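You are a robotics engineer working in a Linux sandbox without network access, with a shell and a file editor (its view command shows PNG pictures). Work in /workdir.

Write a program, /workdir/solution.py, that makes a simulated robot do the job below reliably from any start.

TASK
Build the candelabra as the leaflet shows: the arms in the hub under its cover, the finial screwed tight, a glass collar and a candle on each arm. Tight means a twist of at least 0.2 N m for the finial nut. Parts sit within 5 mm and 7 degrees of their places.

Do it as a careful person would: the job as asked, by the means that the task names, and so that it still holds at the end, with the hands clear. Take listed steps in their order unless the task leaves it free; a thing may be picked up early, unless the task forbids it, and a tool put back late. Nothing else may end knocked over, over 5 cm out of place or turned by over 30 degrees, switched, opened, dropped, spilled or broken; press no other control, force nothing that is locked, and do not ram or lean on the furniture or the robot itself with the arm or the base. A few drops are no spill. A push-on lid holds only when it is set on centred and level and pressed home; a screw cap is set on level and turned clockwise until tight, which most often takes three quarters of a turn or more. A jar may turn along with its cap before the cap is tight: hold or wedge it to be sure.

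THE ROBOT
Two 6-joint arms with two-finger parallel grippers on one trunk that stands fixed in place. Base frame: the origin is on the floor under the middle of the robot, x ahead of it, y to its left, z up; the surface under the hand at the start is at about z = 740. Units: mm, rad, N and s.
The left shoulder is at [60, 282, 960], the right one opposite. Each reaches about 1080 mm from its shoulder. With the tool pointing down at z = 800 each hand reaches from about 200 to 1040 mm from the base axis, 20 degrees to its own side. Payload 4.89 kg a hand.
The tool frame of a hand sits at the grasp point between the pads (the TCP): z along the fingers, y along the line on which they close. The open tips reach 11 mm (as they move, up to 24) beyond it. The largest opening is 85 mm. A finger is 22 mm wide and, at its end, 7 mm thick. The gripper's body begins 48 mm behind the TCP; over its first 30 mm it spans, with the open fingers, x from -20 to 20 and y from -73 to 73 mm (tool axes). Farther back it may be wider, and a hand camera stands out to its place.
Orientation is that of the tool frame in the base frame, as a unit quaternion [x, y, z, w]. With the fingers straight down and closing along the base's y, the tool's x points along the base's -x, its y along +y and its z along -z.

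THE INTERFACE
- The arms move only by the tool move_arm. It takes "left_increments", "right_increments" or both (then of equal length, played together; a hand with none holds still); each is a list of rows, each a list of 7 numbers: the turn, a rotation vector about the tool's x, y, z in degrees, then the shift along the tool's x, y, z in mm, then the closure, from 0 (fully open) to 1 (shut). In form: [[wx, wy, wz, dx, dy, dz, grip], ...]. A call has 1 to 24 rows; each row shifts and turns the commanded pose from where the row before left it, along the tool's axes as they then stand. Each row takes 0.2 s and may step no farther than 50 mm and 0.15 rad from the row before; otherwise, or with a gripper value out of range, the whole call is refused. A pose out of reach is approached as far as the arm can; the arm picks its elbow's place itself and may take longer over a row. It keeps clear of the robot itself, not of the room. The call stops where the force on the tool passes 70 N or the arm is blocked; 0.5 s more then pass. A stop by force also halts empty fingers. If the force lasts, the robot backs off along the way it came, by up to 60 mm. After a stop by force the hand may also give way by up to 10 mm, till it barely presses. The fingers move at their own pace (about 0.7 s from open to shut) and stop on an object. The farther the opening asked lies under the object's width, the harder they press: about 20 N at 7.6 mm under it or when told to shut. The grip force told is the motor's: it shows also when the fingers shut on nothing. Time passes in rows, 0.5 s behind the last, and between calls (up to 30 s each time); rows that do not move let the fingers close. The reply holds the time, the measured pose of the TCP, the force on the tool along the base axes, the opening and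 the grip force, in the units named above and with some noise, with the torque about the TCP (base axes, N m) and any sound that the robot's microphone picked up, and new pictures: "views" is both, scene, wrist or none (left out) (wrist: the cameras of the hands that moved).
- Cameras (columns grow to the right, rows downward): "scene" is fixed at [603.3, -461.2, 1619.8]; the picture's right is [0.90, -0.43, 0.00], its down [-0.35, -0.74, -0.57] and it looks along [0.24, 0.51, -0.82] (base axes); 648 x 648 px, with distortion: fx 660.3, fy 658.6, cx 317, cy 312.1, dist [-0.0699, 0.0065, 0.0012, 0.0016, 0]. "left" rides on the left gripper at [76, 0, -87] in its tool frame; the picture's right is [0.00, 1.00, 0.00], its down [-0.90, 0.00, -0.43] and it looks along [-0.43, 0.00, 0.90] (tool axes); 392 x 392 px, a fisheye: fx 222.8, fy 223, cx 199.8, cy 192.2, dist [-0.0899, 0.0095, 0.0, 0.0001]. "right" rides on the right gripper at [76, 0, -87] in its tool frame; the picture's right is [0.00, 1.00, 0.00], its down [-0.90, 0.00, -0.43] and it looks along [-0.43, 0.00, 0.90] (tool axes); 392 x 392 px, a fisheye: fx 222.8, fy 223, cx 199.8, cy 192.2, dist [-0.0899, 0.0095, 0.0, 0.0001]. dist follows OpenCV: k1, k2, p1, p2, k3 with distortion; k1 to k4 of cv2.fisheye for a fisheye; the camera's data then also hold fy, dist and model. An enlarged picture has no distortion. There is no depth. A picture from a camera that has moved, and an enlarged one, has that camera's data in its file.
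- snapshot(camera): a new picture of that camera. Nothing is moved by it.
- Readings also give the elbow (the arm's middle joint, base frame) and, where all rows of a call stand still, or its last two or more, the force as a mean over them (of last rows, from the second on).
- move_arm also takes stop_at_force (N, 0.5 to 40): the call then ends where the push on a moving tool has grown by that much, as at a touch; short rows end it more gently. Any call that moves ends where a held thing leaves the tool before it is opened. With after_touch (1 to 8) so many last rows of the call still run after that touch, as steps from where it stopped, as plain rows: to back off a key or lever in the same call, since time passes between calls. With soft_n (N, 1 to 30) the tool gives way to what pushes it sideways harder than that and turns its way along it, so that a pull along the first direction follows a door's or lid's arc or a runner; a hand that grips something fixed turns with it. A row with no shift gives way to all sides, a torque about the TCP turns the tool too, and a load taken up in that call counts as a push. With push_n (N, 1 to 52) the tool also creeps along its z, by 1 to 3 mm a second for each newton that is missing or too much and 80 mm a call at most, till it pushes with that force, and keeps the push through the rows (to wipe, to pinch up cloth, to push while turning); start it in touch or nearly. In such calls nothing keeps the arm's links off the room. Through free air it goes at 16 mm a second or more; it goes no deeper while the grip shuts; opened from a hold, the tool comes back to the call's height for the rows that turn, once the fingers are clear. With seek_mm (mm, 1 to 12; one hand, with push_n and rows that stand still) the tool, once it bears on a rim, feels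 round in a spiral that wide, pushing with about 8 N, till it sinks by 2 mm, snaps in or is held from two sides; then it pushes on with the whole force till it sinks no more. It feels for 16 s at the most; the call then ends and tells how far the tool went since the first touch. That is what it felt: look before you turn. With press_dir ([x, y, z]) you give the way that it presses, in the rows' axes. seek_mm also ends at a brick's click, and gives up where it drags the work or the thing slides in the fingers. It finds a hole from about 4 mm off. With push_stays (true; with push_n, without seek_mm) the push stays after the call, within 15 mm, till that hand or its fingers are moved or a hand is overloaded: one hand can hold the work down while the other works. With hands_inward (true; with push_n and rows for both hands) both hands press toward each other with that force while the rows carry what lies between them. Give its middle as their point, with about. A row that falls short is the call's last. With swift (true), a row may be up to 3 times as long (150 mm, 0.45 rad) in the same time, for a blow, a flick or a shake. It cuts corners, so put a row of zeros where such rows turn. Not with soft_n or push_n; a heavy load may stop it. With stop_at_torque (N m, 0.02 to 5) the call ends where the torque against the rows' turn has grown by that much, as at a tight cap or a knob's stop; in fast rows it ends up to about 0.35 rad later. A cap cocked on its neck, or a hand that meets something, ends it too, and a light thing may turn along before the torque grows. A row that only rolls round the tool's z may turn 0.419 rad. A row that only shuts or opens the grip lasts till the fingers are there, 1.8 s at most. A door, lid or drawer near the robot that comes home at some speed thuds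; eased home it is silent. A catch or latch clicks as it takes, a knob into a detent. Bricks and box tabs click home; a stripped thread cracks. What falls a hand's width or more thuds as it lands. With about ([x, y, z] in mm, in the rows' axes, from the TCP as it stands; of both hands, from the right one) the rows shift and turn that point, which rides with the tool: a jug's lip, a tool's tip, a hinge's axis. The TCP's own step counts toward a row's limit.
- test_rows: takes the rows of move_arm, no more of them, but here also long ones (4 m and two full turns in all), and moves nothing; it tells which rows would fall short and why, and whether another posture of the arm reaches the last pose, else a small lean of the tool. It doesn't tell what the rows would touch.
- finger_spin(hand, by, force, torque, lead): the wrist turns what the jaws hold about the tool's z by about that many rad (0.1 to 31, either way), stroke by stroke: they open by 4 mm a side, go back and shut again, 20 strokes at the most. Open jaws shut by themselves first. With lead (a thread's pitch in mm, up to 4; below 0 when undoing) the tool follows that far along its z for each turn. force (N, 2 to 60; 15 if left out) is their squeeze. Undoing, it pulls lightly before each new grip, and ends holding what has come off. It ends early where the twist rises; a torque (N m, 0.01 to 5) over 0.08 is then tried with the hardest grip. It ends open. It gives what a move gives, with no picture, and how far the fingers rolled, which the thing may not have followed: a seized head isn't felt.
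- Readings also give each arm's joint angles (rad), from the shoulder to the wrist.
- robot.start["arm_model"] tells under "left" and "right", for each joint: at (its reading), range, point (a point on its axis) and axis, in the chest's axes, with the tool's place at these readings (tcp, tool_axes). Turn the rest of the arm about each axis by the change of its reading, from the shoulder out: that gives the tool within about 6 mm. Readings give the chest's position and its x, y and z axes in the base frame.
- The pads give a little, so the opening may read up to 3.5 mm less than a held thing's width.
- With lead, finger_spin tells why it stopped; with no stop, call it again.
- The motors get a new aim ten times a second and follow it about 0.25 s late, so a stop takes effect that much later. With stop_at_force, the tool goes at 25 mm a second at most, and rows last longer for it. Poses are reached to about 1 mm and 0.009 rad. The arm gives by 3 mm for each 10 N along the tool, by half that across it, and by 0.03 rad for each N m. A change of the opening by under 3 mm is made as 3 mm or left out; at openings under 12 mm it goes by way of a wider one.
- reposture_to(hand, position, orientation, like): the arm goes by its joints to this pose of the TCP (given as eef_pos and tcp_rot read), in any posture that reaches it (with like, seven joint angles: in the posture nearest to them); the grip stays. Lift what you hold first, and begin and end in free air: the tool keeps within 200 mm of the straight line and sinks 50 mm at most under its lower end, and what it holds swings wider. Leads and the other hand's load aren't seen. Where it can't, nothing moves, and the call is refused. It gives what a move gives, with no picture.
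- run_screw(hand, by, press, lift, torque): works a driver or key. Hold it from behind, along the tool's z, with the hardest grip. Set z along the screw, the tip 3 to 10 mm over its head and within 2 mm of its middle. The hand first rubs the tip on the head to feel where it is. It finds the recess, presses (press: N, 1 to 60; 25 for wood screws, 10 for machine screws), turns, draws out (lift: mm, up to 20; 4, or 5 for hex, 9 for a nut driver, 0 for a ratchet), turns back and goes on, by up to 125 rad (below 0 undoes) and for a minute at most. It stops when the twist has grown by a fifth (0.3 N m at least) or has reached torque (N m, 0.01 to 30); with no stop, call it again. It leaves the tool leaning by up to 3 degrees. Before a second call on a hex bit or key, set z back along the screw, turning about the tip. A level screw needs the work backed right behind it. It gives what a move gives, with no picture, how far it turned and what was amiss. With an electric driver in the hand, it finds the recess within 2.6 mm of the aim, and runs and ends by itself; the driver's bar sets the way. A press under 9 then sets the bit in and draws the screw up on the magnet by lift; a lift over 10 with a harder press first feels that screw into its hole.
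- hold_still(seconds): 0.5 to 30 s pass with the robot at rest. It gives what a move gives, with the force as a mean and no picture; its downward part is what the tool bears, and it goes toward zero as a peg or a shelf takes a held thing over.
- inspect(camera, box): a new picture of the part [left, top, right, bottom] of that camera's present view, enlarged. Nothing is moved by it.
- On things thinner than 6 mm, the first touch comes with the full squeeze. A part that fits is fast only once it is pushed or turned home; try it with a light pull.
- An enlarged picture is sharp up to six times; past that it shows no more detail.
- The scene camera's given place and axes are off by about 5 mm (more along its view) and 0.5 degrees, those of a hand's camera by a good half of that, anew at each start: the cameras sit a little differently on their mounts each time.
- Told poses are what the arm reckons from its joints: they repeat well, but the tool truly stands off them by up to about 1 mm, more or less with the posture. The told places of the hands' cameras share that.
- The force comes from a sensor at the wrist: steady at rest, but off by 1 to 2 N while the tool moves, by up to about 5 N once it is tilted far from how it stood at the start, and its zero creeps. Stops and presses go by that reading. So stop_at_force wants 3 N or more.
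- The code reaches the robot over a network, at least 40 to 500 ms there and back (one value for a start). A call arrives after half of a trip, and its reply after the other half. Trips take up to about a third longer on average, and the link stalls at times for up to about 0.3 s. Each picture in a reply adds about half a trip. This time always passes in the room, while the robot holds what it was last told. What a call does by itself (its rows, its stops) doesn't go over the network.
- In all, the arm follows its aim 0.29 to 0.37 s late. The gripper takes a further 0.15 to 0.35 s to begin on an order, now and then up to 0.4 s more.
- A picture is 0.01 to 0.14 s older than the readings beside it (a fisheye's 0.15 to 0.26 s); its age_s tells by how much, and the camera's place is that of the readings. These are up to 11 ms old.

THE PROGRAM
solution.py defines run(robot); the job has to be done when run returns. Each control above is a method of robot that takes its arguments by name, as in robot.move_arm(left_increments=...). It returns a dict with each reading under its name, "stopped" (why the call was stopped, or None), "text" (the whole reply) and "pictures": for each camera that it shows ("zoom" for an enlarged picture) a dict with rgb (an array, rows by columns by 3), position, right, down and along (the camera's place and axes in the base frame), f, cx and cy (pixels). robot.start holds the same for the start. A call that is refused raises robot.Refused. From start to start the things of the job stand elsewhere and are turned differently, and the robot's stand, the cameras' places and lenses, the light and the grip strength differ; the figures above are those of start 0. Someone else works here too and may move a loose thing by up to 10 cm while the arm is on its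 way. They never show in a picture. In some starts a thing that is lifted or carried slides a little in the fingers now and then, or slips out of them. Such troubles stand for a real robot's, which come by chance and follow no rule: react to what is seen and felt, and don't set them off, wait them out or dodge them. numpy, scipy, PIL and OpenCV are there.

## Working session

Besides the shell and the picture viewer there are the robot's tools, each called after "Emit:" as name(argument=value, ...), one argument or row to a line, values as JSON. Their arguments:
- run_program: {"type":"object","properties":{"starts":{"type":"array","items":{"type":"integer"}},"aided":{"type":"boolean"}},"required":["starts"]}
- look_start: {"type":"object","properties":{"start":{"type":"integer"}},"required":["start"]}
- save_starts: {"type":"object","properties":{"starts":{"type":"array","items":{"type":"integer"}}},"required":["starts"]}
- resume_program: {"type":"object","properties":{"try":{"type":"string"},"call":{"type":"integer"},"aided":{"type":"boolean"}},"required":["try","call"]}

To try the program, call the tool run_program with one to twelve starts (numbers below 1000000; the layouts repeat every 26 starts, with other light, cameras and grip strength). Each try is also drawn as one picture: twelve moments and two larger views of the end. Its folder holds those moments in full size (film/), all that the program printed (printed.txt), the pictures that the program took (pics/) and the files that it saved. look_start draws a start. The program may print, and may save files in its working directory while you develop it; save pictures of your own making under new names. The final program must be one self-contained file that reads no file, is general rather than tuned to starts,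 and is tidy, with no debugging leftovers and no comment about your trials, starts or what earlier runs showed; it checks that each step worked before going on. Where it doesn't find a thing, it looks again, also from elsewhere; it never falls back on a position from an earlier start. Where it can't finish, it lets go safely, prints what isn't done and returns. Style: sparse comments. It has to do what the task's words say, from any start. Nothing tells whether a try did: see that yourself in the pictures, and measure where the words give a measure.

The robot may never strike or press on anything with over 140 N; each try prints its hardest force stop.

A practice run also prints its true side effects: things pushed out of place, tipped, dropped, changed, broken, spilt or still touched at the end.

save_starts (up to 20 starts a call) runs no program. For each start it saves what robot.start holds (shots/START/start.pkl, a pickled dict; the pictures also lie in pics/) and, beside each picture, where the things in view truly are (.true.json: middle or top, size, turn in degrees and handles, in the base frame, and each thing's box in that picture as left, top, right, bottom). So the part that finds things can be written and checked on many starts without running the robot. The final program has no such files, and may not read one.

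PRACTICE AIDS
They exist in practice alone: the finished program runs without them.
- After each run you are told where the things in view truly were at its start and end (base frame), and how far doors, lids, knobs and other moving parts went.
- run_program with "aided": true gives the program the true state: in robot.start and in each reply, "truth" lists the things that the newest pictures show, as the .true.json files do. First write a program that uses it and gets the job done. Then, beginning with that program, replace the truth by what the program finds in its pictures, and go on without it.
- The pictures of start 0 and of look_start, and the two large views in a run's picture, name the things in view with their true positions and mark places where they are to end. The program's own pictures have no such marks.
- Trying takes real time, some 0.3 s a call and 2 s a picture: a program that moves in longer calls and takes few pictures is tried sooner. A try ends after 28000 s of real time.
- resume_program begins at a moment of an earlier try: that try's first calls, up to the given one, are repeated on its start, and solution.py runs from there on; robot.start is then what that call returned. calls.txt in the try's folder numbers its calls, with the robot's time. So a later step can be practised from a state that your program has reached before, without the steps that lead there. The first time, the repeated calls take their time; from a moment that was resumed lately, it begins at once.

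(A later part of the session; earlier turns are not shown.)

```bash
cd /workdir; cat dev/f_rig.py dev/g_look.py dev/h_plan.py
```

```text
# ---------------------------------------------------------------- moving and looking

class Trouble(Exception):
    """Something went otherwise than planned; the step is taken up again from a new look."""


class Hand:
    def __init__(self, name, start):
        self.name, self.chain = name, Chain(name, start)
        self.lens = {key: start['pictures'][name][key] for key in ('f', 'fy', 'cx', 'cy', 'dist')}
        self.mount, self.closure, self.load, self.grasp, self.other = MOUNT, 0.0, None, None, None
        self.home = pose(DOWN, (560, self.chain.side * 470, 1080))
        self.read(start)

    def read(self, reply):
        if self.name + '_eef_pos' in reply:
            get = lambda key: np.array(reply[f'{self.name}_{key}'], float)
            self.T = pose(Rotation.from_quat(get('tcp_rot')).as_matrix(), get('eef_pos'))
            self.opening, self.force, self.torque = float(get('opening')), get('wrist_force'), get('ft_torque')
            if self.load:
                self.load.T = self.T @ inv(self.grasp.tool)

    @property
    def joints(self):
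        return self.chain.inverse(self.T)[0]

    def body(self, T=None, opening=None):
        T, opening = (self.T, self.opening) if T is None else (T, opening)
        balls = self.chain.balls(self.chain.inverse(T)[0])
        return [Thing(gripper(round(opening)), T)] + [Thing(Ball(), pose(p=p)) for p in balls]

    def strain(self, tools):
        """How awkward the tool poses are: infinite out of reach."""
        slack = self.chain.inverse(tools)[1]
        return np.where(slack < 0.05, np.inf, 3 * np.maximum(1 - slack, 0) ** 2 + (angle(tools[..., :3, 2], -EZ) / 40) ** 2)


def least_gaps(P, wanted, things):
    gaps = P[..., 2] - TABLE
    low, high = P.min((0, 1)), P.max((0, 1))
    for thing in things:
        middle, reach = thing.middle, thing.shape.reach + np.max(wanted) + 25
        if norm(np.clip(middle, low, high) - middle) < reach:
            near = np.sum((P - middle) ** 2, -1) < reach ** 2
            if near.any():
                gaps[near] = np.minimum(gaps[near], thing.distance(P[near]))
    return np.minimum((gaps - wanted).min(1), 25)


def room(hand, tools, opening, things):
    """The gap that the arm keeps to the table and the things at each of the tool poses."""
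    claw, (q, slack) = gripper(round(opening)), hand.chain.inverse(tools)
    gaps = np.minimum(least_gaps(apply(tools, claw.skin), claw.room, things), least_gaps(hand.chain.balls(q), Ball.reach + 5, things))
    return np.where(slack < 0, -99, gaps)


def back(T, distance):
    return moved(T, -np.asarray(distance, float)[..., None] * T[..., :3, 2])


def above(T, distance):
    return moved(T, np.asarray(distance, float)[..., None] * EZ)


class Rig:
    """The two hands among the things on the table."""

    def __init__(self, robot):
        self.robot, self.things = robot, []
        self.hands = left, right = [Hand(name, robot.start) for name in HANDS]
        left.other, right.other = right, left

    def call(self, control, **arguments):
        try:
            reply = getattr(self.robot, control)(**arguments)
        except self.robot.Refused as refusal:
            raise Trouble(f'{control} was refused: {refusal}')
        self.trace(control, arguments, reply)  #D
        for hand in self.hands:
            hand.read(reply)
            if hand.load and hand.opening < max(hand.grasp.width - 9, 3):
                thing, hand.load, thing.lost = hand.load, None, True
                raise Trouble(f'the {thing.name} slipped out of the fingers')
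        return reply

    def rest(self, seconds=0.5):
        self.call('hold_still', seconds=seconds)

    def follow(self, hand, path, **options):
        """Takes the tool through the poses, and tells why it stopped if it did."""
        for first in range(0, len(path), 24):
            poses = np.concatenate([hand.T[None], path[first:first + 24]])
            poses = np.concatenate([poses[:1], line(*poses[:2], 48, 0.145), poses[2:]])
            steps = inv(poses[:-1]) @ poses[1:]
            turns = np.degrees(Rotation.from_matrix(steps[:, :3, :3]).as_rotvec())
            rows = np.c_[turns, steps[:, :3, 3], np.full(len(steps), hand.closure)].tolist()
            for part in (rows[:-24], rows[-24:]):
                stopped = part and self.call('move_arm', **{hand.name + '_increments': part}, **options)['stopped']
                if stopped:
                    return stopped
        return None

    def glide(self, hand, T, step=25.0):
        self.go(hand, line(hand.T, T, step, 0.1))

    def go(self, hand, path):
        stopped = self.follow(hand, path)
        if stopped or norm(hand.T[:3, 3] - path[-1, :3, 3]) > 8:
            self.rest(1.0)
            if stopped or norm(hand.T[:3, 3] - path[-1, :3, 3]) > 8:
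                raise Trouble(f'the {hand.name} arm did not get there: {stopped}')

    def feel(self, hand, T, force, step):
        """Goes straight toward the pose, and tells whether something stopped it."""
        return bool(self.follow(hand, line(hand.T, T, step, 0.05), stop_at_force=force))

    def grip(self, hand, opening):
        hand.closure = float(np.clip(1 - opening / 85, 0, 1))
        if abs(hand.opening - opening) > 2:
            self.call('move_arm', **{hand.name + '_increments': [[0, 0, 0, 0, 0, 0, hand.closure]]})

    def obstacles(self, hand):
        return [thing for thing in self.things if thing is not hand.load and not thing.lost] + hand.other.body()

    def clearance(self, hand, tools, things):
        gaps = room(hand, tools, hand.opening, things)
        if hand.load:
            gaps = np.minimum(gaps, least_gaps(apply(tools @ inv(hand.grasp.tool), hand.load.shape.skin), 0, things))
        return gaps

    def route(self, hand, goal):
        """Tool poses to the goal, by the joints and over the lowest clear height."""
        things, chain = self.obstacles(hand), hand.chain
        wanted = min(15, self.clearance(hand, np.array([hand.T, goal]), things).min() - 1)
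        low = min(hand.T[2, 3], goal[2, 3])
        straight = [(0, 0)] if low > 885 or norm(goal[:3, 3] - hand.T[:3, 3]) < 120 else []
        for height, inward in straight + [(z, r) for r in (0, 70, 160) for z in np.arange(max(low + 30, 890), 1180, 40)]:
            stops = [hand.T]
            for T in (hand.T, goal) if height else ():
                stops.append(moved(above(T, max(height - T[2, 3], 0)), inward * unit((chain.base - T[:3, 3]) * [1, 1, 0])))
            q, slack = chain.inverse(np.array(stops + [goal]))
            if slack[1:].min() < 0:
                continue
            q = np.concatenate([np.linspace(a, b, 40) for a, b in zip(q, q[1:])])
            tools = chain.forward(q)[0]
            steps = inv(tools[:-1]) @ tools[1:]
            effort = np.maximum(norm(steps[:, :3, 3]) / 44, Rotation.from_matrix(steps[:, :3, :3]).magnitude() / 0.135)
            effort = np.r_[0, np.cumsum(effort + 1e-6)]

            def spread(pace):
                marks = np.linspace(0, effort[-1], int(np.ceil(effort[-1] / pace)) + 1)[1:]
                return chain.forward(np.stack([np.interp(marks, effort, c) for c in q.T], -1))[0]
            if self.clearance(hand, spread(0.3), things).min() >= max(wanted, -2):
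                return spread(0.45 if hand.load and hand.load.name == 'foot' else 0.75 if hand.load else 1.0)
        return None

    def travel(self, hand, goal):
        if norm(goal[:3, 3] - hand.T[:3, 3]) < 1 and norm(turn_between(hand.T, goal)) < 0.01:
            return
        path = self.route(hand, goal)
        if path is None and not hand.other.load and goal is not hand.home:
            self.park(hand.other)
            path = self.route(hand, goal)
        if path is None:
            raise Trouble(f'there is no clear way for the {hand.name} arm')
        self.go(hand, path)

    def park(self, hand):
        if norm(hand.T[:3, 3] - hand.home[:3, 3]) > 10:
            self.travel(hand, hand.home)

    def picture(self, hand, P, size):
        """An enlarged picture, about so many mm wide, of the point."""
        lens, q = hand.lens, apply(inv(hand.T @ hand.mount), P)
        off = np.radians(angle(q, EZ))
        off *= np.polyval([*lens['dist'][::-1], 1], off ** 2)
        centre = [lens['cx'], lens['cy']] + off * unit(q[:2]) * [lens['f'], lens['fy']]
        half = np.clip(lens['f'] * np.arctan(size / 2 / norm(q)), 33, 150)
        centre = np.clip(centre, half, 392 - half)
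        reply = self.call('inspect', camera=hand.name, box=np.r_[centre - half, centre + half].tolist())
        view = View(reply['pictures']['zoom'], hand.T @ hand.mount).behind(hand.body()[:1] + hand.other.body())
        self.keep(view, hand)  #D
        return view

    def calibrate(self, hand):
        """Finds how the camera sits on the hand from the look of its own open pads."""
        pads = pad_shape(hand.opening)
        views = [self.picture(hand, apply(hand.T, (0, y, -8)), 60).changed(camera=MOUNT, screens=[]) for y in (45, -45)]
        fits = [fit(pads, pose(p=shift * MOUNT[:3, 2]), views, (3, 2, 1.3, 0.8, 0.5, 0.35, 0.25, 0.25), rounds=3) for shift in (0, 6, -6)]
        hand.mount = inv(max(fits, key=lambda T: support(pads, T, views, 0.3))) @ MOUNT

    def viewpoint(self, hand, P, size, taken=(), hiding=(), distances=(215, 270), slants=(0, 20, 35, 50), gap=20):
        """A tool pose whose camera sees the point well, from another side than the eyes already taken."""
        looks = lattice(around(20), slants, [-60, -30, 0, 30, 60, 90, -90, 180], distances)
        R = rot(EZ, looks[:, 0]) @ rot(EY, -looks[:, 1]) @ rot(EZ, looks[:, 2]) @ rot(EY, 8) @ DOWN
        sights = rot(EZ, looks[:, 0]) @ rot(EY, -looks[:, 1]) @ -EZ
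        eyes = P - looks[:, 3:] * sights
        tools = pose(R, eyes - R @ hand.mount[:3, 3])
        cost = 0.4 * hand.strain(tools) + norm(hand.chain.inverse(tools)[0] - hand.joints) / 90 + looks[:, 3] / 150
        for eye in taken:
            cost += (np.maximum(65 - angle(eye - P, -sights), 0) / 17) ** 2
        if not len(taken):
            cost += ((looks[:, 1] - 25) / 20) ** 2
        things, best = self.obstacles(hand), (np.inf, None)
        probes = P + 0.2 * size * np.r_[np.eye(3), -np.eye(3)[:2], [[0, 0, 0]]]
        for k in np.argsort(cost)[:400]:
            if cost[k] >= best[0]:
                break
            hidden = np.any([t.shape.covers(apply(inv(t.T), eyes[k]), apply(inv(t.T), probes)) for t in hiding] + [probes[:, 0] < 0], 0)
            total = cost[k] + 8 * hidden.mean()
            if total < best[0] and self.clearance(hand, tools[k:k + 1], things)[0] >= gap:
                best = (total, tools[k])
        return best[1]

    def look_around(self, hand, P, size, count, taken=(), hiding=()):
        views = []
        for _ in range(count):
            tool = self.viewpoint(hand, P, size, [view.eye for view in [*taken, *views]], hiding,
                                  (215, 270) if size < 220 else (300, 360))
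            if tool is None:
                break
            self.travel(hand, tool)
            self.rest()
            views.append(self.picture(hand, P, size))
        return views


# ---------------------------------------------------------------- keeping track of the parts

FINE = (2, 1.3, 0.8, 0.5, 0.35)
PLAIN = {'collar': 0.4, 'cover': 0.38, 'bead': 0.36, 'hub': 0.3, 'candle': 0.24, 'arm': 0.2, 'finial': 0.22}
SURE = {'foot': 0.2, 'collar': 0.35, 'cover': 0.25, 'bead': 0.25, 'hub': 0.25, 'candle': 0.18, 'arm': 0.18, 'finial': 0.18}


class Scout(Rig):
    def __init__(self, robot):
        super().__init__(robot)
        self.kit, self.table, self.built = make_kit(), None, []

    def others(self, *excepted):
        return [thing for thing in self.things if not thing.lost and thing not in excepted]

    def free_hand(self, P):
        return min(self.hands, key=lambda hand: norm(P - hand.chain.base) + 1e4 * bool(hand.load))

    def survey(self, shift=0.0):
        views = []
        for hand, stations in zip(self.hands, ((620, 420, 220), (-460, -270, -90, 60))):
            self.grip(hand, 85)
            for y in stations:
                tool = pose(rot(EY, -14) @ DOWN, (770 - shift, y + shift, 1075))
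                self.travel(hand, tool)
                self.rest()
                if hand.mount is MOUNT:
                    self.calibrate(hand)
                views += [self.picture(hand, (x, y + shift, BOARD), 375) for x in (690, 900)]
            self.park(hand)
        return views

    def take_stock(self):
        views = self.survey()
        self.table = table_corners(views)
        for names in STOCK:
            missing = self.find(names, views)
            for shift in (60, -35):
                if missing:
                    missing = self.find(missing, self.survey(shift))
            if missing:
                raise Trouble(f'the {missing[0]} was not found')

    def find(self, names, views, around=None):
        """Adds things of these names that the views show, doubtful ones after a close look. Returns the names left."""
        low, high = self.table + [(-5, 20), (0, -20)]
        if names == ['leaflet']:
            low, high = (1030, -150), (1140, 400)
        elif around is not None:
            low, high = np.maximum(low, around[:2] - 150), np.minimum(high, around[:2] + 150)
        views = without(views, self.others(), self.table, names == ['finial'])
        names, pool, barred = list(names), [], []
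        while names and len(barred) < 5:
            known = self.others()
            for name in dict.fromkeys(names):
                if name == 'arm' or name not in [thing.name for thing in pool]:
                    tries = 3 if name in STANDING else 10
                    pool += candidates(self.kit[name], views, known, low, high, holders(name, known), tries, barred)
            pool = [thing for thing in pool if not thing.intrudes(known, 6)]
            if not pool:
                break
            best = max(pool, key=lambda thing: rate(thing, views))
            pool.remove(best)
            self.note('found', best.name, best.middle, best.score)  #D
            if best.score >= PLAIN.get(best.name, 0.12) or self.examine(best):
                self.things.append(best)
                names.remove(best.name)
                views = without(views, [best])
            else:
                barred.append(best)
            pool = [t for t in pool if t.name in names and t.score > 0.15 and norm(t.middle - best.middle) > 25]
        return names

    def sharpen(self, thing, views):
        """Fits the thing closely to the views, past the things that hide some of it."""
        views = [view.behind(thing.near(self.others(thing), 40)) for view in views]
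        thing.T = fit(thing.shape, thing.T, views, FINE, standing() if thing.name == 'foot' else ())
        return rate(thing, views, 0.45)

    def examine(self, thing, hand=None):
        """Looks closely at the place of a loose thing. Updates its pose, or tells that it is not there."""
        P, shape, known = thing.middle, thing.shape, self.others(thing)
        hand, views = hand or self.free_hand(P), []
        self.grip(hand, 85)
        for count in (2, 1):
            views += self.look_around(hand, P, 2 * shape.reach + 60, count, views, thing.near(known, 150))
            clean = without(views, [t for t in thing.near(known, 100) if t.name not in BOARDS])
            pool = candidates(shape, clean, known, P[:2] - 45, P[:2] + 45, [thing.T, *holders(thing.name, known)], 6)
            pool = [t for t in pool if norm(t.middle - P) < 70 and not t.intrudes(known, 6)]
            pool = sorted(pool, key=lambda t: -rate(t, clean))[:3]
            if pool and thing.name == 'bead':
                pool = sorted([Thing(shape, pose(R, pool[0].middle - R @ shape.middle)) for R in shape.rests],
                              key=lambda t: -rate(t, clean, 1.5))[:4]
                pool += [Thing(shape, t.T @ pose(rot(EX, 180), 2 * shape.middle)) for t in pool]
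            best = max(pool, key=lambda t: self.sharpen_as(t, thing, views), default=None)
            self.note('examined', thing.name, [(t.middle, angle(t.T[:3, 2], EZ), t.score) for t in pool])  #D
            if best and best.score > SURE[thing.name]:
                thing.T, thing.score = best.T, best.score
                self.compare(thing)  #D
                return True
            if not best or best.score < 0.5 * SURE[thing.name]:
                break
        return False

    def sharpen_as(self, trial, thing, views):
        was, thing.lost = thing.lost, True
        score = self.sharpen(trial, views)
        thing.lost = was
        return score

    def recover(self, thing):
        """Finds a thing that is not where it was: nearby first, then anywhere on the table."""
        self.things.remove(thing)
        P = np.r_[np.clip(thing.middle[:2], *self.table), BOARD]
        hand = self.free_hand(P)
        self.grip(hand, 85)
        self.park(hand.other)
        if self.find([thing.name], self.look_around(hand, P, 340, 3), P):
            if all(self.find([thing.name], self.survey(shift)) for shift in (0, 60)):
                thing.lost = True
                self.things.append(thing)
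                raise Trouble(f'the {thing.name} was not found again')
        return self.things[-1]

    def aligned(self, view, anchors, screens):
        """The view with its camera shifted so that the anchors are where they are known to be, or None."""
        group, seen = Group(anchors), view.behind(screens)
        ray = unit(view.rays(view.size / 2))
        across = unit(np.cross(ray, view.camera[:3, 0]))
        ties = leash(group, pose(), (3, 3, 0.05), 0.01, np.c_[np.cross(across, ray), across, ray])
        D = fit(group, pose(), [seen], (3,) + FINE, ties)
        score = support(group, D, [seen], 0.45)
        self.note('aligned', [a.name for a in anchors], D[:3, 3], score)  #D
        return view.changed(camera=inv(D) @ view.camera) if score > 0.17 and norm(apply(D, group.middle) - group.middle) < 7 else None

    def watch_load(self, hand, views=None, slack=(2, 0.3, 2)):
        """Updates how the part sits in the fingers."""
        thing, axes = hand.load, hand.T[:3, :3]
        if views is None:
            self.rest()
            views = [self.picture(hand, thing.middle, 2 * thing.shape.reach + 35)]
        views = [view.behind(thing.near(self.others(thing), 40)) for view in views]
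        pads = apply(hand.T, (0, 0, 10))

        def settle(start):
            T = fit(thing.shape, start, views, (3,) + FINE, leash(thing.shape, start, slack, (1.5, 5, 1.5), axes))
            return support(thing.shape, T, views, 0.45), T
        score, T = settle(thing.T)
        if score < 1.2 * SURE[thing.name]:
            slides = [moved(turned(thing.T, turn * axes[:, 1], pads), axes @ [x, 0, z])
                      for turn in (0, 0.2, -0.2, 0.45, -0.45) for x in (0, 6, -6) for z in (0, 6, 12, -6)]
            slides.sort(key=lambda S: -support(thing.shape, S, views, 2.0))
            score, T = max([(score, T)] + [settle(S) for S in slides[:4]], key=lambda found: found[0])
        self.note('load', thing.name, score, (apply(T, thing.shape.middle) - thing.middle) @ axes, np.degrees(turn_between(thing.T, T)) @ axes)  #D
        if score > 0.6 * SURE[thing.name]:
            thing.T, hand.grasp = T, hand.grasp._replace(tool=inv(T) @ hand.T)
        return score > 0.6 * SURE[thing.name]

    def locate_work(self, hand):
        """Finds the candelabra as far as it is built, where it was or nearby."""
        foot = self.built[0]
        self.grip(hand, 85)
        for wide in (False, True):
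            if wide:
                views = self.look_around(hand, foot.middle, 380, 3)
                P, loose = foot.middle[:2], self.others(*self.built)
                pool = candidates(foot.shape, without(views, loose, self.table), loose, P - 150, P + 150, tries=4)
                if not pool:
                    break
                shift = (max(pool, key=lambda t: rate(t, views)).middle - foot.middle) * [1, 1, 0]
                turns = [turned(pose(p=shift), np.radians(a) * EZ, foot.middle + shift) for a in around(4 if self.built[2:] else 360)]
                self.shift_work(max(turns, key=lambda D: support(Group(self.built[2:] or self.built), D, views, 2.0)))
            group = Group(self.built)
            views = self.look_around(hand, foot.middle + 25 * EZ, 200, 2)
            views = [view.behind(foot.near(self.others(*self.built), 60)) for view in views]
            ties = leash(group, pose(), (9, 9, 1), (0.02, 0.02, 5))
            D = fit(group, pose(), views, (4, 3) + FINE, ties)
            self.note('work', apply(D, foot.middle), np.degrees(turn_between(pose(), D)), support(group, D, views, 0.45))  #D
            if support(group, D, views, 0.45) > 0.2:
                return self.shift_work(D)
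        raise Trouble('the candelabra was not found')

    def shift_work(self, D):
        for thing in self.built:
            thing.T = D @ thing.T


# ---------------------------------------------------------------- planning grasps

APPROACH = np.array([0, 10, 22, 36, 52, 75.0])
SPINS = pose(rot(EZ, around(15)))


class Place(collections.namedtuple('Place', 'name seat offset depth spins')):
    """Where a part belongs: on which thing, and how deep it slides on."""

    @property
    def goals(self):
        return self.seat.T @ self.offset @ self.spins


def widest(width, clear, margins):
    return next((min(width + margin, 85) for margin in margins if clear(min(width + margin, 85))), None)


class Planner:
    """Finds how a part can get to its place: at once, by way of the table, or from hand to hand."""

    def __init__(self, scout, thing, place, gap=1.5):
        self.scout, self.thing, self.place, self.gap = scout, thing, place, gap
        self.things, self.grasps, self.known = scout.others(thing), grasps(thing.shape), {}

    def once(self, key, work):
            self.known[key] = work()

    def leaving(self, hand, tool, width, things, margins):
        """The opening at which the fingers can come to the pose and close there, or None."""
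        if room(hand, tool[None], width + 4, things)[0] < self.gap:
            return None
        return widest(width, lambda opening: room(hand, back(tool, APPROACH), opening, things).min() >= self.gap, margins)

    def settings(self, hand, grasp, goals, rise):
        """The goals at which the hand can set the part on from above and let go, each with the opening for that."""
        tools = goals @ grasp.tool
        cost = hand.strain(tools) + hand.strain(above(tools, rise)) + norm(hand.chain.inverse(tools)[0] - hand.joints) / 300
        for k in np.argsort(cost)[:np.isfinite(cost).sum()]:
            opening = self.leaving(hand, tools[k], grasp.width, self.things, (18, 10))
            if opening and room(hand, above(tools[k], np.linspace(0, rise, 7)), grasp.width, self.things).min() >= self.gap:
                if self.thing.shape.distance(apply(back(grasp.tool, APPROACH), gripper(round(opening)).skin)).min() > 1:
                    yield goals[k], opening

    def direct(self, hand, grasp):
        if self.thing.name == 'arm' and grasp.width > 20:
            return None
        if angle(grasp.tool[:3, 2], -EZ) > (8 if self.thing.name == 'finial' else 65):
            return None
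        return self.once((hand.name, grasp.kind), lambda: next(self.settings(hand, grasp, self.place.goals, self.place.depth + 25), None))

    def spots(self):
        """Free places on the bare table, the nearest to the middle and to the part first."""
        P = lattice(np.arange(self.scout.table[0, 0] + 55, 900, 25), np.arange(-300, 500, 25), [TABLE + 6])
        gaps = np.min([thing.distance(P + h * EZ) - 25 * (thing.name not in BOARDS) for thing in self.things for h in (0, 100)], 0)
        cost = norm(P - self.thing.middle) / 200 + np.maximum(90 - gaps, 0) / 25 + np.max([norm(P - h.chain.base) for h in self.scout.hands], 0) / 80
        return [p - 6 * EZ for p in P[np.argsort(cost)][gaps[np.argsort(cost)] > self.thing.shape.reach + 5][:10]]

    def by_table(self, hand, grasp):
        if self.thing.name in ('arm', 'candle') or angle(grasp.tool[:3, 2], -EZ) > 62:
            return None

        def work():
            for k, spot in enumerate(self.once('spots', self.spots)):
                setting = next(self.settings(hand, grasp, moved(SPINS, spot), 25), None)
                if setting and self.once(('from', k), lambda: self.pick(pose(p=spot), [self.direct])):
                    return setting
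        return self.once(('table', hand.name, grasp.kind), work)

    def by_hands(self, giver, grasp, ways=None):
        """Where the giver holds the part out, the other hand's grasp on it, and both openings."""
        taker, shape = giver.other, self.thing.shape
        options = [g for g in self.grasps if angle(g.tool[:3, 2], grasp.tool[:3, 2]) > 60]
        options.sort(key=lambda g: g.cost + abs(angle(g.tool[:3, 2], grasp.tool[:3, 2]) - 110) / 40 + angle(g.tool[:3, 2], -EZ) / 40)
        tried = 0
        for second in options:
            if not any(way(taker, second) for way in ways or [self.direct]):
                continue
            held, holds = Thing(gripper(round(grasp.width + 12)), grasp.tool), Thing(gripper(round(second.width)), second.tool)
            coming, going = gripper(round(second.width + 16)), back(grasp.tool, APPROACH[::2])
            if (held.distance(apply(second.tool, coming.skin)) - 3 * coming.room).min() > 4 and \
                    held.distance(apply(back(second.tool, APPROACH[1::2]), coming.skin)).min() > 6 and \
                    holds.distance(apply(going, held.shape.skin)).min() > 4:
                meeting = self.meeting(giver, grasp, second)
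                if meeting is not None:
                    return meeting, second
                tried += 1
                if tried > 3:
                    break
        return None

    def meeting(self, giver, grasp, second):
        taker, a = giver.other, lattice(around(30), [0, 25, 45, 65, 85], around(30))
        R = rot(EZ, a[:, 0]) @ rot(EY, -a[:, 1]) @ DOWN @ rot(EZ, a[:, 2]) @ grasp.tool[:3, :3].T
        P = lattice([720, 820], [-80, 40, 160, 280], [880, 960, 1040])
        poses = pose(R[:, None], P - (R @ self.thing.shape.middle)[:, None]).reshape(-1, 4, 4)
        cost = giver.strain(poses @ grasp.tool) + taker.strain(poses @ second.tool) + poses[:, 2, 3] / 150
        for k in np.argsort(cost)[:min(np.isfinite(cost).sum(), 60)]:
            gives, takes = back(poses[k] @ grasp.tool, [0, 75]), back(poses[k] @ second.tool, [0, 75, 120])
            limbs = giver.body(gives[0], grasp.width)[1:]
            if room(giver, gives, 85, self.things).min() >= 24 and room(taker, takes, 85, self.things + limbs).min() >= 24:
                return poses[k]
        return None

    def by_both(self, giver, grasp):
        return self.by_hands(giver, grasp, [self.by_table] if self.thing.name != 'arm' else [self.by_hands])

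    def pick(self, T, ways, avoided=()):
        """The handiest grasp on the part at T from which one of the ways leads on: hand, grasp and opening."""
        tools, own = T @ np.array([g.tool for g in self.grasps]), np.array([g.cost for g in self.grasps])
        for tool in avoided:
            own = own + 3 * (angle(tools[:, :3, 1], tool[:3, 1]) + angle(tools[:, :3, 2], tool[:3, 2]) < 40)
        hands = self.scout.hands
        cost = np.array([hand.strain(tools) + hand.strain(back(tools, 75)) + own for hand in hands])
        cost[:, angle(tools[:, :3, 2], -EZ) > 68] = np.inf
        order = np.argsort(cost, None)[:np.isfinite(cost).sum()]
        things = self.things + [Thing(self.thing.shape, T)]
        for way in ways:
            best, costly = (np.inf, None), 0
            for h, k in zip(*np.unravel_index(order, cost.shape)):
                hand, grasp = hands[h], self.grasps[k]
                if cost[h, k] >= best[0] or costly > 40:
                    break
                cheap = way in (self.direct, self.by_table)
                if cheap and not way(hand, grasp):
                    continue
                gap = room(hand, tools[k, None], grasp.width + 4, self.things)[0]
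                opening = gap >= self.gap and widest(
                    grasp.width, lambda w: room(hand, back(tools[k], APPROACH), w, things).min() >= self.gap, (26, 18, 11))
                total = cost[h, k] + max(4 - gap, 0) / 2 + (min(grasp.width + 26, 85) - (opening or 0)) / 10
                if opening and total < best[0] and room(hand, above(tools[k], [15, 35]), grasp.width, self.things).min() > 0:
                    costly += not cheap
                    if cheap or way(hand, grasp):
                        best = (total, (hand, grasp, opening))
            if best[1]:
                return best[1]
        return None
```

```bash
cd /workdir; cat dev/load.py dev/off.py dev/tools.py dev/mont.py show_truth.py; python3 show_truth.py 0; ls runs; ls runs/010_start1 runs/010_start1/pics | head -50
```

```text
import sys,glob,pickle,time,json
sys.path.insert(0,'/workdir/dev')
def source(*names):
    for n in names: exec(compile(open(f'/workdir/dev/{n}.py').read(),n,'exec'),sys._getframe(1).f_globals)
def survey(start):
    return [pickle.load(open(f,'rb')) for f in sorted(glob.glob(f'/workdir/runs/0[01][90]_start{start}/z*.pkl'))]
NAMES={'candelabra foot':'foot','glass bead':'bead','arm hub':'hub','candelabra arm':'arm','hub cover':'cover','glass collar':'collar','finial nut':'finial','short candle':'candle'}
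def truths(pics):
    import numpy as np
    T={}
    for p in pics:
        for t in p['truth'] or []:
            n=NAMES.get(t['name']) or (('rack' if t['size'][2]>26 else 'tray') if t['name']=='parts board' else t['name'])
            T[n,tuple(t['centre'])]=(n,np.array(t['centre']),t['yaw'],t['tilt'])
    return [T[k] for k in sorted(T)]
def calibrate(pics,h):
    F=[p for p in pics if p['tag']=='finger' and p['hand']==h]
    V=[View(p,MOUNT) for p in F]
    pads=pad_shape(F[0]['open'][h])
    T=fit(pads,pose(),V,(3,2,1.3,.8,.5,.35,.25,.25),rounds=3)
    return inv(T)@MOUNT,[support(pads,T,V,.3)]
def survey_views(start):
    pics=survey(start); M={h:calibrate(pics,h) for h in HANDS}
    V=[View(p,p['tools'][p['hand']]@M[p['hand']][0],[(gripper(85),p['tools'][p['hand']])]) for p in pics if p['tag']=='survey']
    return pics,M,V
import sys,glob,pickle,time
sys.path.insert(0,'/workdir/dev')
from mont import mont
np.set_printoptions(precision=2,suppress=True,linewidth=170)
def loadrun(run): return [pickle.load(open(f,'rb')) for f in sorted(glob.glob(f'/workdir/runs/{run:03d}_*/z*.pkl'))]
def told(p):
    R=np.array([p['right'],p['down'],p['along']]).T
    return pose(Rotation.from_matrix(R).as_matrix(),p['position'])
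def draw(view,items,scale=2,crop=None):
    im=cv2.resize(view.rgb[...,::-1],None,fx=scale,fy=scale,interpolation=cv2.INTER_CUBIC)
    U=[]
    for shape,T in items:
        P,N,w,o,_=view.edges(shape,T)
        uv=(view.project(P)[0]+.5)*scale-.5; U.append(uv)
        for u,oo in zip(uv,o): cv2.circle(im,(int(round(u[0])),int(round(u[1]))),1,(0,255,0) if oo else (255,255,0),-1)
    if crop and len(np.concatenate(U)):
        U=np.concatenate(U); c=(U.min(0)+U.max(0))/2; r=(U.max(0)-U.min(0)).max()/2*crop+5
        im=cv2.getRectSubPix(im,(int(2*r),int(2*r)),tuple(c))
    return im
import sys,cv2,numpy as np
def mont(ims,out,cols=3,size=None):
    ims=[cv2.imread(i) if isinstance(i,str) else i for i in ims]
    size=size or max(i.shape[0] for i in ims)
    ims=[cv2.resize(i,(size*i.shape[1]//i.shape[0],size),interpolation=cv2.INTER_CUBIC if size>i.shape[0] else cv2.INTER_AREA) for i in ims]
    w=max(i.shape[1] for i in ims)
    rows=(len(ims)+cols-1)//cols
    W=np.zeros((rows*size,cols*w,3),np.uint8)
    for k,i in enumerate(ims): W[k//cols*size:k//cols*size+size,k%cols*w:k%cols*w+i.shape[1]]=i
    cv2.imwrite(out,W)
if __name__=='__main__':
    mont(sys.argv[4:],sys.argv[1],int(sys.argv[2]),int(sys.argv[3]))
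import pickle,sys,json,glob
import numpy as np
for s in sys.argv[1:]:
    d=pickle.load(open(f'shots/{s}/start.pkl','rb'))
    T={}
    for f in glob.glob(f'shots/{s}/pics/*.true.json'):
        for t in json.load(open(f))['things']:
            T[(t['name'],tuple(t['centre']))]=t
    print('== start',s, d['left_eef_pos'],d['right_eef_pos'],d['chest position'],d['pictures']['scene']['position'],d['pictures']['scene']['along'])
    for k in sorted(T):
        t=T[k]; print('  ',t['name'],t['centre'],t['size'],'yaw',t['yaw'],'tilt',t['tilt'],t['foot_top_z'])
== start 0 [571.6, 284.5, 1059.9] [610.6, -191.3, 1080.0] [0.2, -0.0, 960.0] [ 603.3 -461.2 1619.8] [ 0.2427  0.5105 -0.8249]
   arm hub [893.0, 303.0, 769.0] [58.0, 58.0, 41.0] yaw -147.0 tilt 0 [748.0, 789.0]
   candelabra arm [628.0, 431.0, 756.0] [103.0, 36.0, 64.0] yaw 120.0 tilt 90 [734.0, 777.0]
   candelabra arm [786.0, 451.0, 784.0] [103.0, 36.0, 64.0] yaw -91.0 tilt 0 [752.0, 816.0]
   candelabra arm [940.0, 435.0, 755.0] [103.0, 36.0, 64.0] yaw -75.0 tilt 101 [726.0, 784.0]
   candelabra foot [866.0, 149.0, 821.0] [120.0, 120.0, 162.0] yaw -130.0 tilt 0 [740.0, 902.0]
   finial nut [727.0, -262.0, 761.0] [27.0, 27.0, 42.0] yaw 56.0 tilt 90 [748.0, 775.0]
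   glass bead [736.0, 297.0, 771.0] [52.0, 49.0, 46.0] yaw -71.0 tilt 0 [748.0, 794.0]
   glass collar [769.0, -82.0, 758.0] [58.0, 55.0, 20.0] yaw 180.0 tilt 0 [748.0, 768.0]
   glass collar [818.0, -261.0, 758.0] [58.0, 55.0, 20.0] yaw -80.0 tilt 0 [748.0, 768.0]
   glass collar [823.0, -183.0, 758.0] [58.0, 55.0, 20.0] yaw -94.0 tilt 0 [748.0, 768.0]
   hub cover [657.0, -151.0, 756.0] [54.0, 51.0, 22.0] yaw 37.0 tilt 12 [738.0, 775.0]
   parts board [785.0, 399.0, 754.0] [240.0, 250.0, 29.0] yaw -91.0 tilt 0 [740.0, 769.0]
   parts board [803.0, -178.0, 752.0] [240.0, 250.0, 24.0] yaw -80.0 tilt 0 [740.0, 764.0]
   short candle [873.0, -89.0, 795.0] [18.0, 18.0, 94.0] yaw -80.0 tilt 0 [748.0, 842.0]
   short candle [886.0, -163.0, 795.0] [18.0, 18.0, 94.0] yaw -80.0 tilt 0 [748.0, 842.0]
   short candle [900.0, -237.0, 795.0] [18.0, 18.0, 94.0] yaw -80.0 tilt 0 [748.0, 842.0]
002_start0
003_start0
004_start0
005_start0
006_start0
007_start0
008_start0
009_start0
009_start2
009_start4
010_start1
010_start10
010_start11
010_start12
010_start3
010_start5
010_start6
010_start7
010_start8
010_start9
runs/010_start1:
calls.txt
film
film.png
pics
printed.txt
solution.py
z000.pkl
z001.pkl
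z002.pkl
z003.pkl
z004.pkl
z005.pkl
z006.pkl
z007.pkl
z008.pkl
z009.pkl
z010.pkl
z011.pkl
z012.pkl
z013.pkl
z014.pkl
z015.pkl
z016.pkl
z017.pkl
z018.pkl
z019.pkl

runs/010_start1/pics:
000_left.json
000_left.png
000_right.json
000_right.png
000_scene.json
000_scene.png
003_zoom.json
003_zoom.png
004_zoom.json
004_zoom.png
005_zoom.json
005_zoom.png
006_zoom.json
006_zoom.png
010_zoom.json
010_zoom.png
011_zoom.json
011_zoom.png
014_zoom.json
014_zoom.png
015_zoom.json
```

View /workdir/start0/pics/000_scene.png

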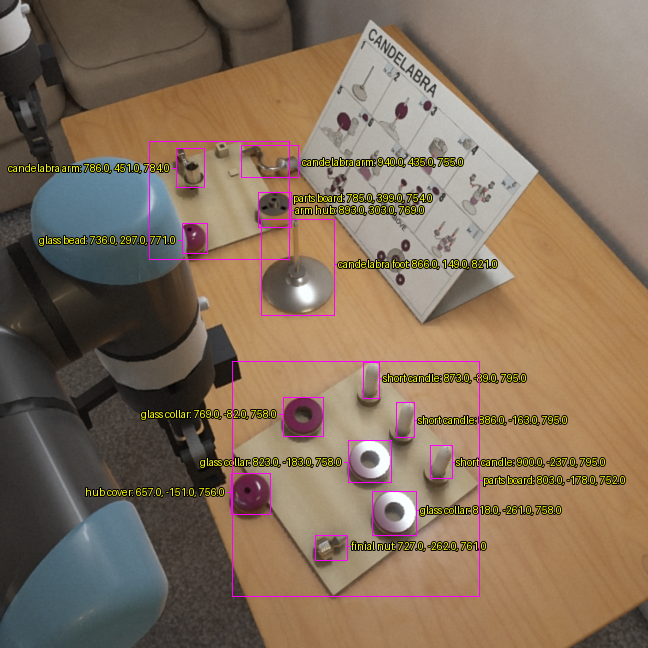

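```bash
cd /workdir; cat dev/base.py dev/exp6.py; cat runs/008_start0/calls.txt | head -20; cat runs/008_start0/printed.txt | head -40; python3 - <<'E'
import pickle
d=pickle.load(open('shots/0/start.pkl','rb'))
print(d.keys()); print(d['text'][:1500] if 'text' in d else '')
print({k:(v if k!='rgb' else v.shape) for k,v in d['pictures']['left'].items()})
E
```

```text
import pickle, os
A=np.array
def down(yaw=0,lean=0,roll=0):
    return rot(EZ,yaw)@rot(EY,-lean)@DOWN@rot(EZ,roll)
CAM=pose(np.array([[0,1,0],[-.9028,0,-.43],[-.43,0,.9028]]).T,[76,0,-87])
class Bot:
    def __init__(s,robot):
        s.r=robot;s.last=dict(robot.start);s.grip={'left':0,'right':0};s.n=0
        s.ch={h:Chain(h,robot.start) for h in HANDS}
    def T(s,h): return pose(Rotation.from_quat(s.last[h+'_tcp_rot']).as_matrix(),s.last[h+'_eef_pos'])
    def call(s,name,**k):
        r=getattr(s.r,name)(**k); s.last.update(r); return r
    def follow(s,h,path,**k):
        P=np.concatenate([s.T(h)[None],path]); D=inv(P[:-1])@P[1:]
        rows=np.c_[np.degrees(Rotation.from_matrix(D[:,:3,:3]).as_rotvec()),D[:,:3,3],np.full(len(D),s.grip[h])].tolist()
        for i in range(0,len(rows),24):
            r=s.call('move_arm',**{h+'_increments':rows[i:i+24]},**k)
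            if r['stopped']: print('STOP',r['stopped']);break
        return r
    def go(s,h,T,step=40,**k): return s.follow(h,line(s.T(h),T,step),**k)
    def jgo(s,h,T):
        c=s.ch[h]; q0,_=c.inverse(s.T(h)); q1,sl=c.inverse(T)
        if sl<0: print('SLACK',sl,q1)
        n=2
        while True:
            P=c.forward(q0+np.linspace(0,1,n+1)[:,None]*(q1-q0))[0]; D=inv(P[:-1])@P[1:]
            if norm(D[:,:3,3]).max()<45 and Rotation.from_matrix(D[:,:3,:3]).magnitude().max()<.14: break
            n+=1
        return s.follow(h,P[1:])
    def close(s,h,g):
        s.grip[h]=g
        r=s.call('move_arm',**{h+'_increments':[[0,0,0,0,0,0,g]]}); return r
    def rest(s,t=.5): return s.call('hold_still',seconds=t)
    def say(s,h,tag=''):
        l=s.last; print(tag,h,l['time_s'],l[h+'_eef_pos'],'F',l[h+'_wrist_force'],'M',l[h+'_ft_torque'],'open',l[h+'_opening'],l[h+'_grip_force'],l['stopped'])
    def zoom(s,h,box,tag=''):
        r=s.r.inspect(camera=h,box=[float(b) for b in box]); p=r['pictures']['zoom']
        p['tools']={k:s.T(k) for k in HANDS}; p['open']={k:s.last[k+'_opening'] for k in HANDS}; p['hand']=h; p['truth']=r.get('truth'); p['tag']=tag
        pickle.dump(p,open(f'z{s.n:03d}.pkl','wb')); s.n+=1
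        return p
    def look(s,h,P,size,tag=''):
        c=s.r.start['pictures'][h]; T=s.T(h)@CAM; q=apply(inv(T),P)
        r=np.hypot(q[0],q[1]); th=np.arctan2(r,q[2]); k=c['dist']
        d=th*(1+k[0]*th**2+k[1]*th**4+k[2]*th**6+k[3]*th**8)/max(r,1e-9)
        u=A([c['cx']+c['f']*d*q[0],c['cy']+c['fy']*d*q[1]])
        w=max(33,c['f']*np.arctan(size/2/norm(q))); u=np.clip(u,w,392-w)
        return s.zoom(h,[u[0]-w,u[1]-w,u[0]+w,u[1]+w],tag)
    def aim(s,target,dist,R):
        return pose(R,A(target)-dist*R@CAM[:3,2]-R@CAM[:3,3])
def run(robot):
    b=Bot(robot)
    def orbit(h,P,size,tag,dist,zmin,opts=((-130,0),(-65,10),(0,35),(0,-10),(65,10),(130,0),(40,40),(-40,40))):
        P=A(P,float); n=0; base=heading(P-b.ch[h].base)
        for yaw,lean in opts:
            for d in range(dist,dist+200,10):
                T=b.aim(P,d,down(base+yaw,lean))
                if min(T[2,3],(T@CAM)[2,3]-30)>zmin: break
            if b.ch[h].inverse(T)[1]<0 or T[0,3]>930: continue
            b.go(h,moved(b.T(h),[0,0,40])); b.jgo(h,moved(T,[0,0,40])); b.go(h,T); b.rest(); b.look(h,P,size,tag); n+=1
        print(tag,n)
        b.go(h,moved(b.T(h),[0,0,40]))
    orbit('left',[866,149,821],210,'foot',260,945)
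    orbit('left',[785,399,750],330,'boardL',330,930,((-60,10),(0,20),(60,10)))
    orbit('left',[1080,207,850],560,'leaflet',480,1000,((0,30),(20,40),(-20,30)))
    b.jgo('left',pose(down(0),[600,400,1050]))
    orbit('right',[657,-151,756],80,'cover',170,820); orbit('right',[727,-262,761],65,'finial',170,830);orbit('right',[769,-82,758],80,'collar',170,850)
    orbit('right',[803,-178,750],330,'boardR',330,930,((-60,10),(0,20),(60,10)))
1 1.5 s move_arm
2 6.2 s move_arm
3 7.3 s move_arm
4 8.4 s hold_still
5 8.5 s inspect
6 9.5 s move_arm
7 12.0 s move_arm
8 13.2 s move_arm
9 14.2 s hold_still
10 14.4 s inspect
11 15.4 s move_arm
12 18.2 s move_arm
13 19.3 s move_arm
14 20.4 s hold_still
15 20.5 s inspect
16 21.5 s move_arm
17 24.2 s move_arm
18 25.2 s move_arm
19 26.3 s hold_still
20 26.4 s inspect
SLACK -0.1920713816928037 [   7.8996418    67.42973305    3.572832     71.00256505   90.
 -140.68875466]
SLACK -0.19207138169280824 [ 11.49756809  67.42973305   3.572832    71.00256505  90.
 122.90917163]
foot 7
boardL 3
leaflet 3
cover 8
finial 8
collar 8
boardR 3
dict_keys(['stopped', 'text', 'time_s', 'left_eef_pos', 'left_tcp_rot', 'left_wrist_force', 'left_ft_torque', 'left_opening', 'left_grip_force', 'left_joint angles', 'left_elbow', 'right_eef_pos', 'right_tcp_rot', 'right_wrist_force', 'right_ft_torque', 'right_opening', 'right_grip_force', 'right_joint angles', 'right_elbow', 'chest position', 'chest axes', 'pictures', 'arm_model'])
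time_s: 0.0
left_eef_pos: [571.6, 284.5, 1059.9]
left_tcp_rot: [0.0, 1.0, 0.0, 0.0]
left_wrist_force: [0.0, 0.0, 0.0]
left_ft_torque: [0.0, 0.0, 0.0]
left_opening: 85.1
left_grip_force: 0.1
left_joint angles: [0.003, 0.068, 0.0, 1.714, 1.782, 1.571, 0.003]
left_elbow: [88.9, 413.0, 1383.8]
right_eef_pos: [610.6, -191.3, 1080.0]
right_tcp_rot: [0.0, 1.0, 0.0, 0.0]
right_wrist_force: [0.0, 0.0, 0.0]
right_ft_torque: [0.0, 0.0, 0.0]
right_opening: 85.1
right_grip_force: 0.1
right_joint angles: [0.168, 0.22, 0.0, 1.485, 1.705, 1.571, 0.168]
right_elbow: [150.0, -398.0, 1375.0]
chest position: [0.2, -0.0, 960.0]
chest axes: [[1.0, 0.0, 0.0], [0.0, 1.0, 0.0], [0.0, 0.0, 1.0]]
{'position': array([ 495. ,  284.4, 1145.7]), 'right': array([9.e-04, 1.e+00, 3.e-04]), 'down': array([ 9.028e-01, -9.000e-04,  4.300e-01]), 'along': array([ 4.300e-01, -1.000e-04, -9.028e-01]), 'f': 222.8, 'cx': 199.8, 'cy': 192.2, 'fy': 223.0, 'dist': array([-0.0899,  0.0095,  0.    ,  0.0001]), 'model': 'fisheye', 'age_s': 0.195, 'rgb': (392, 392, 3)}
```

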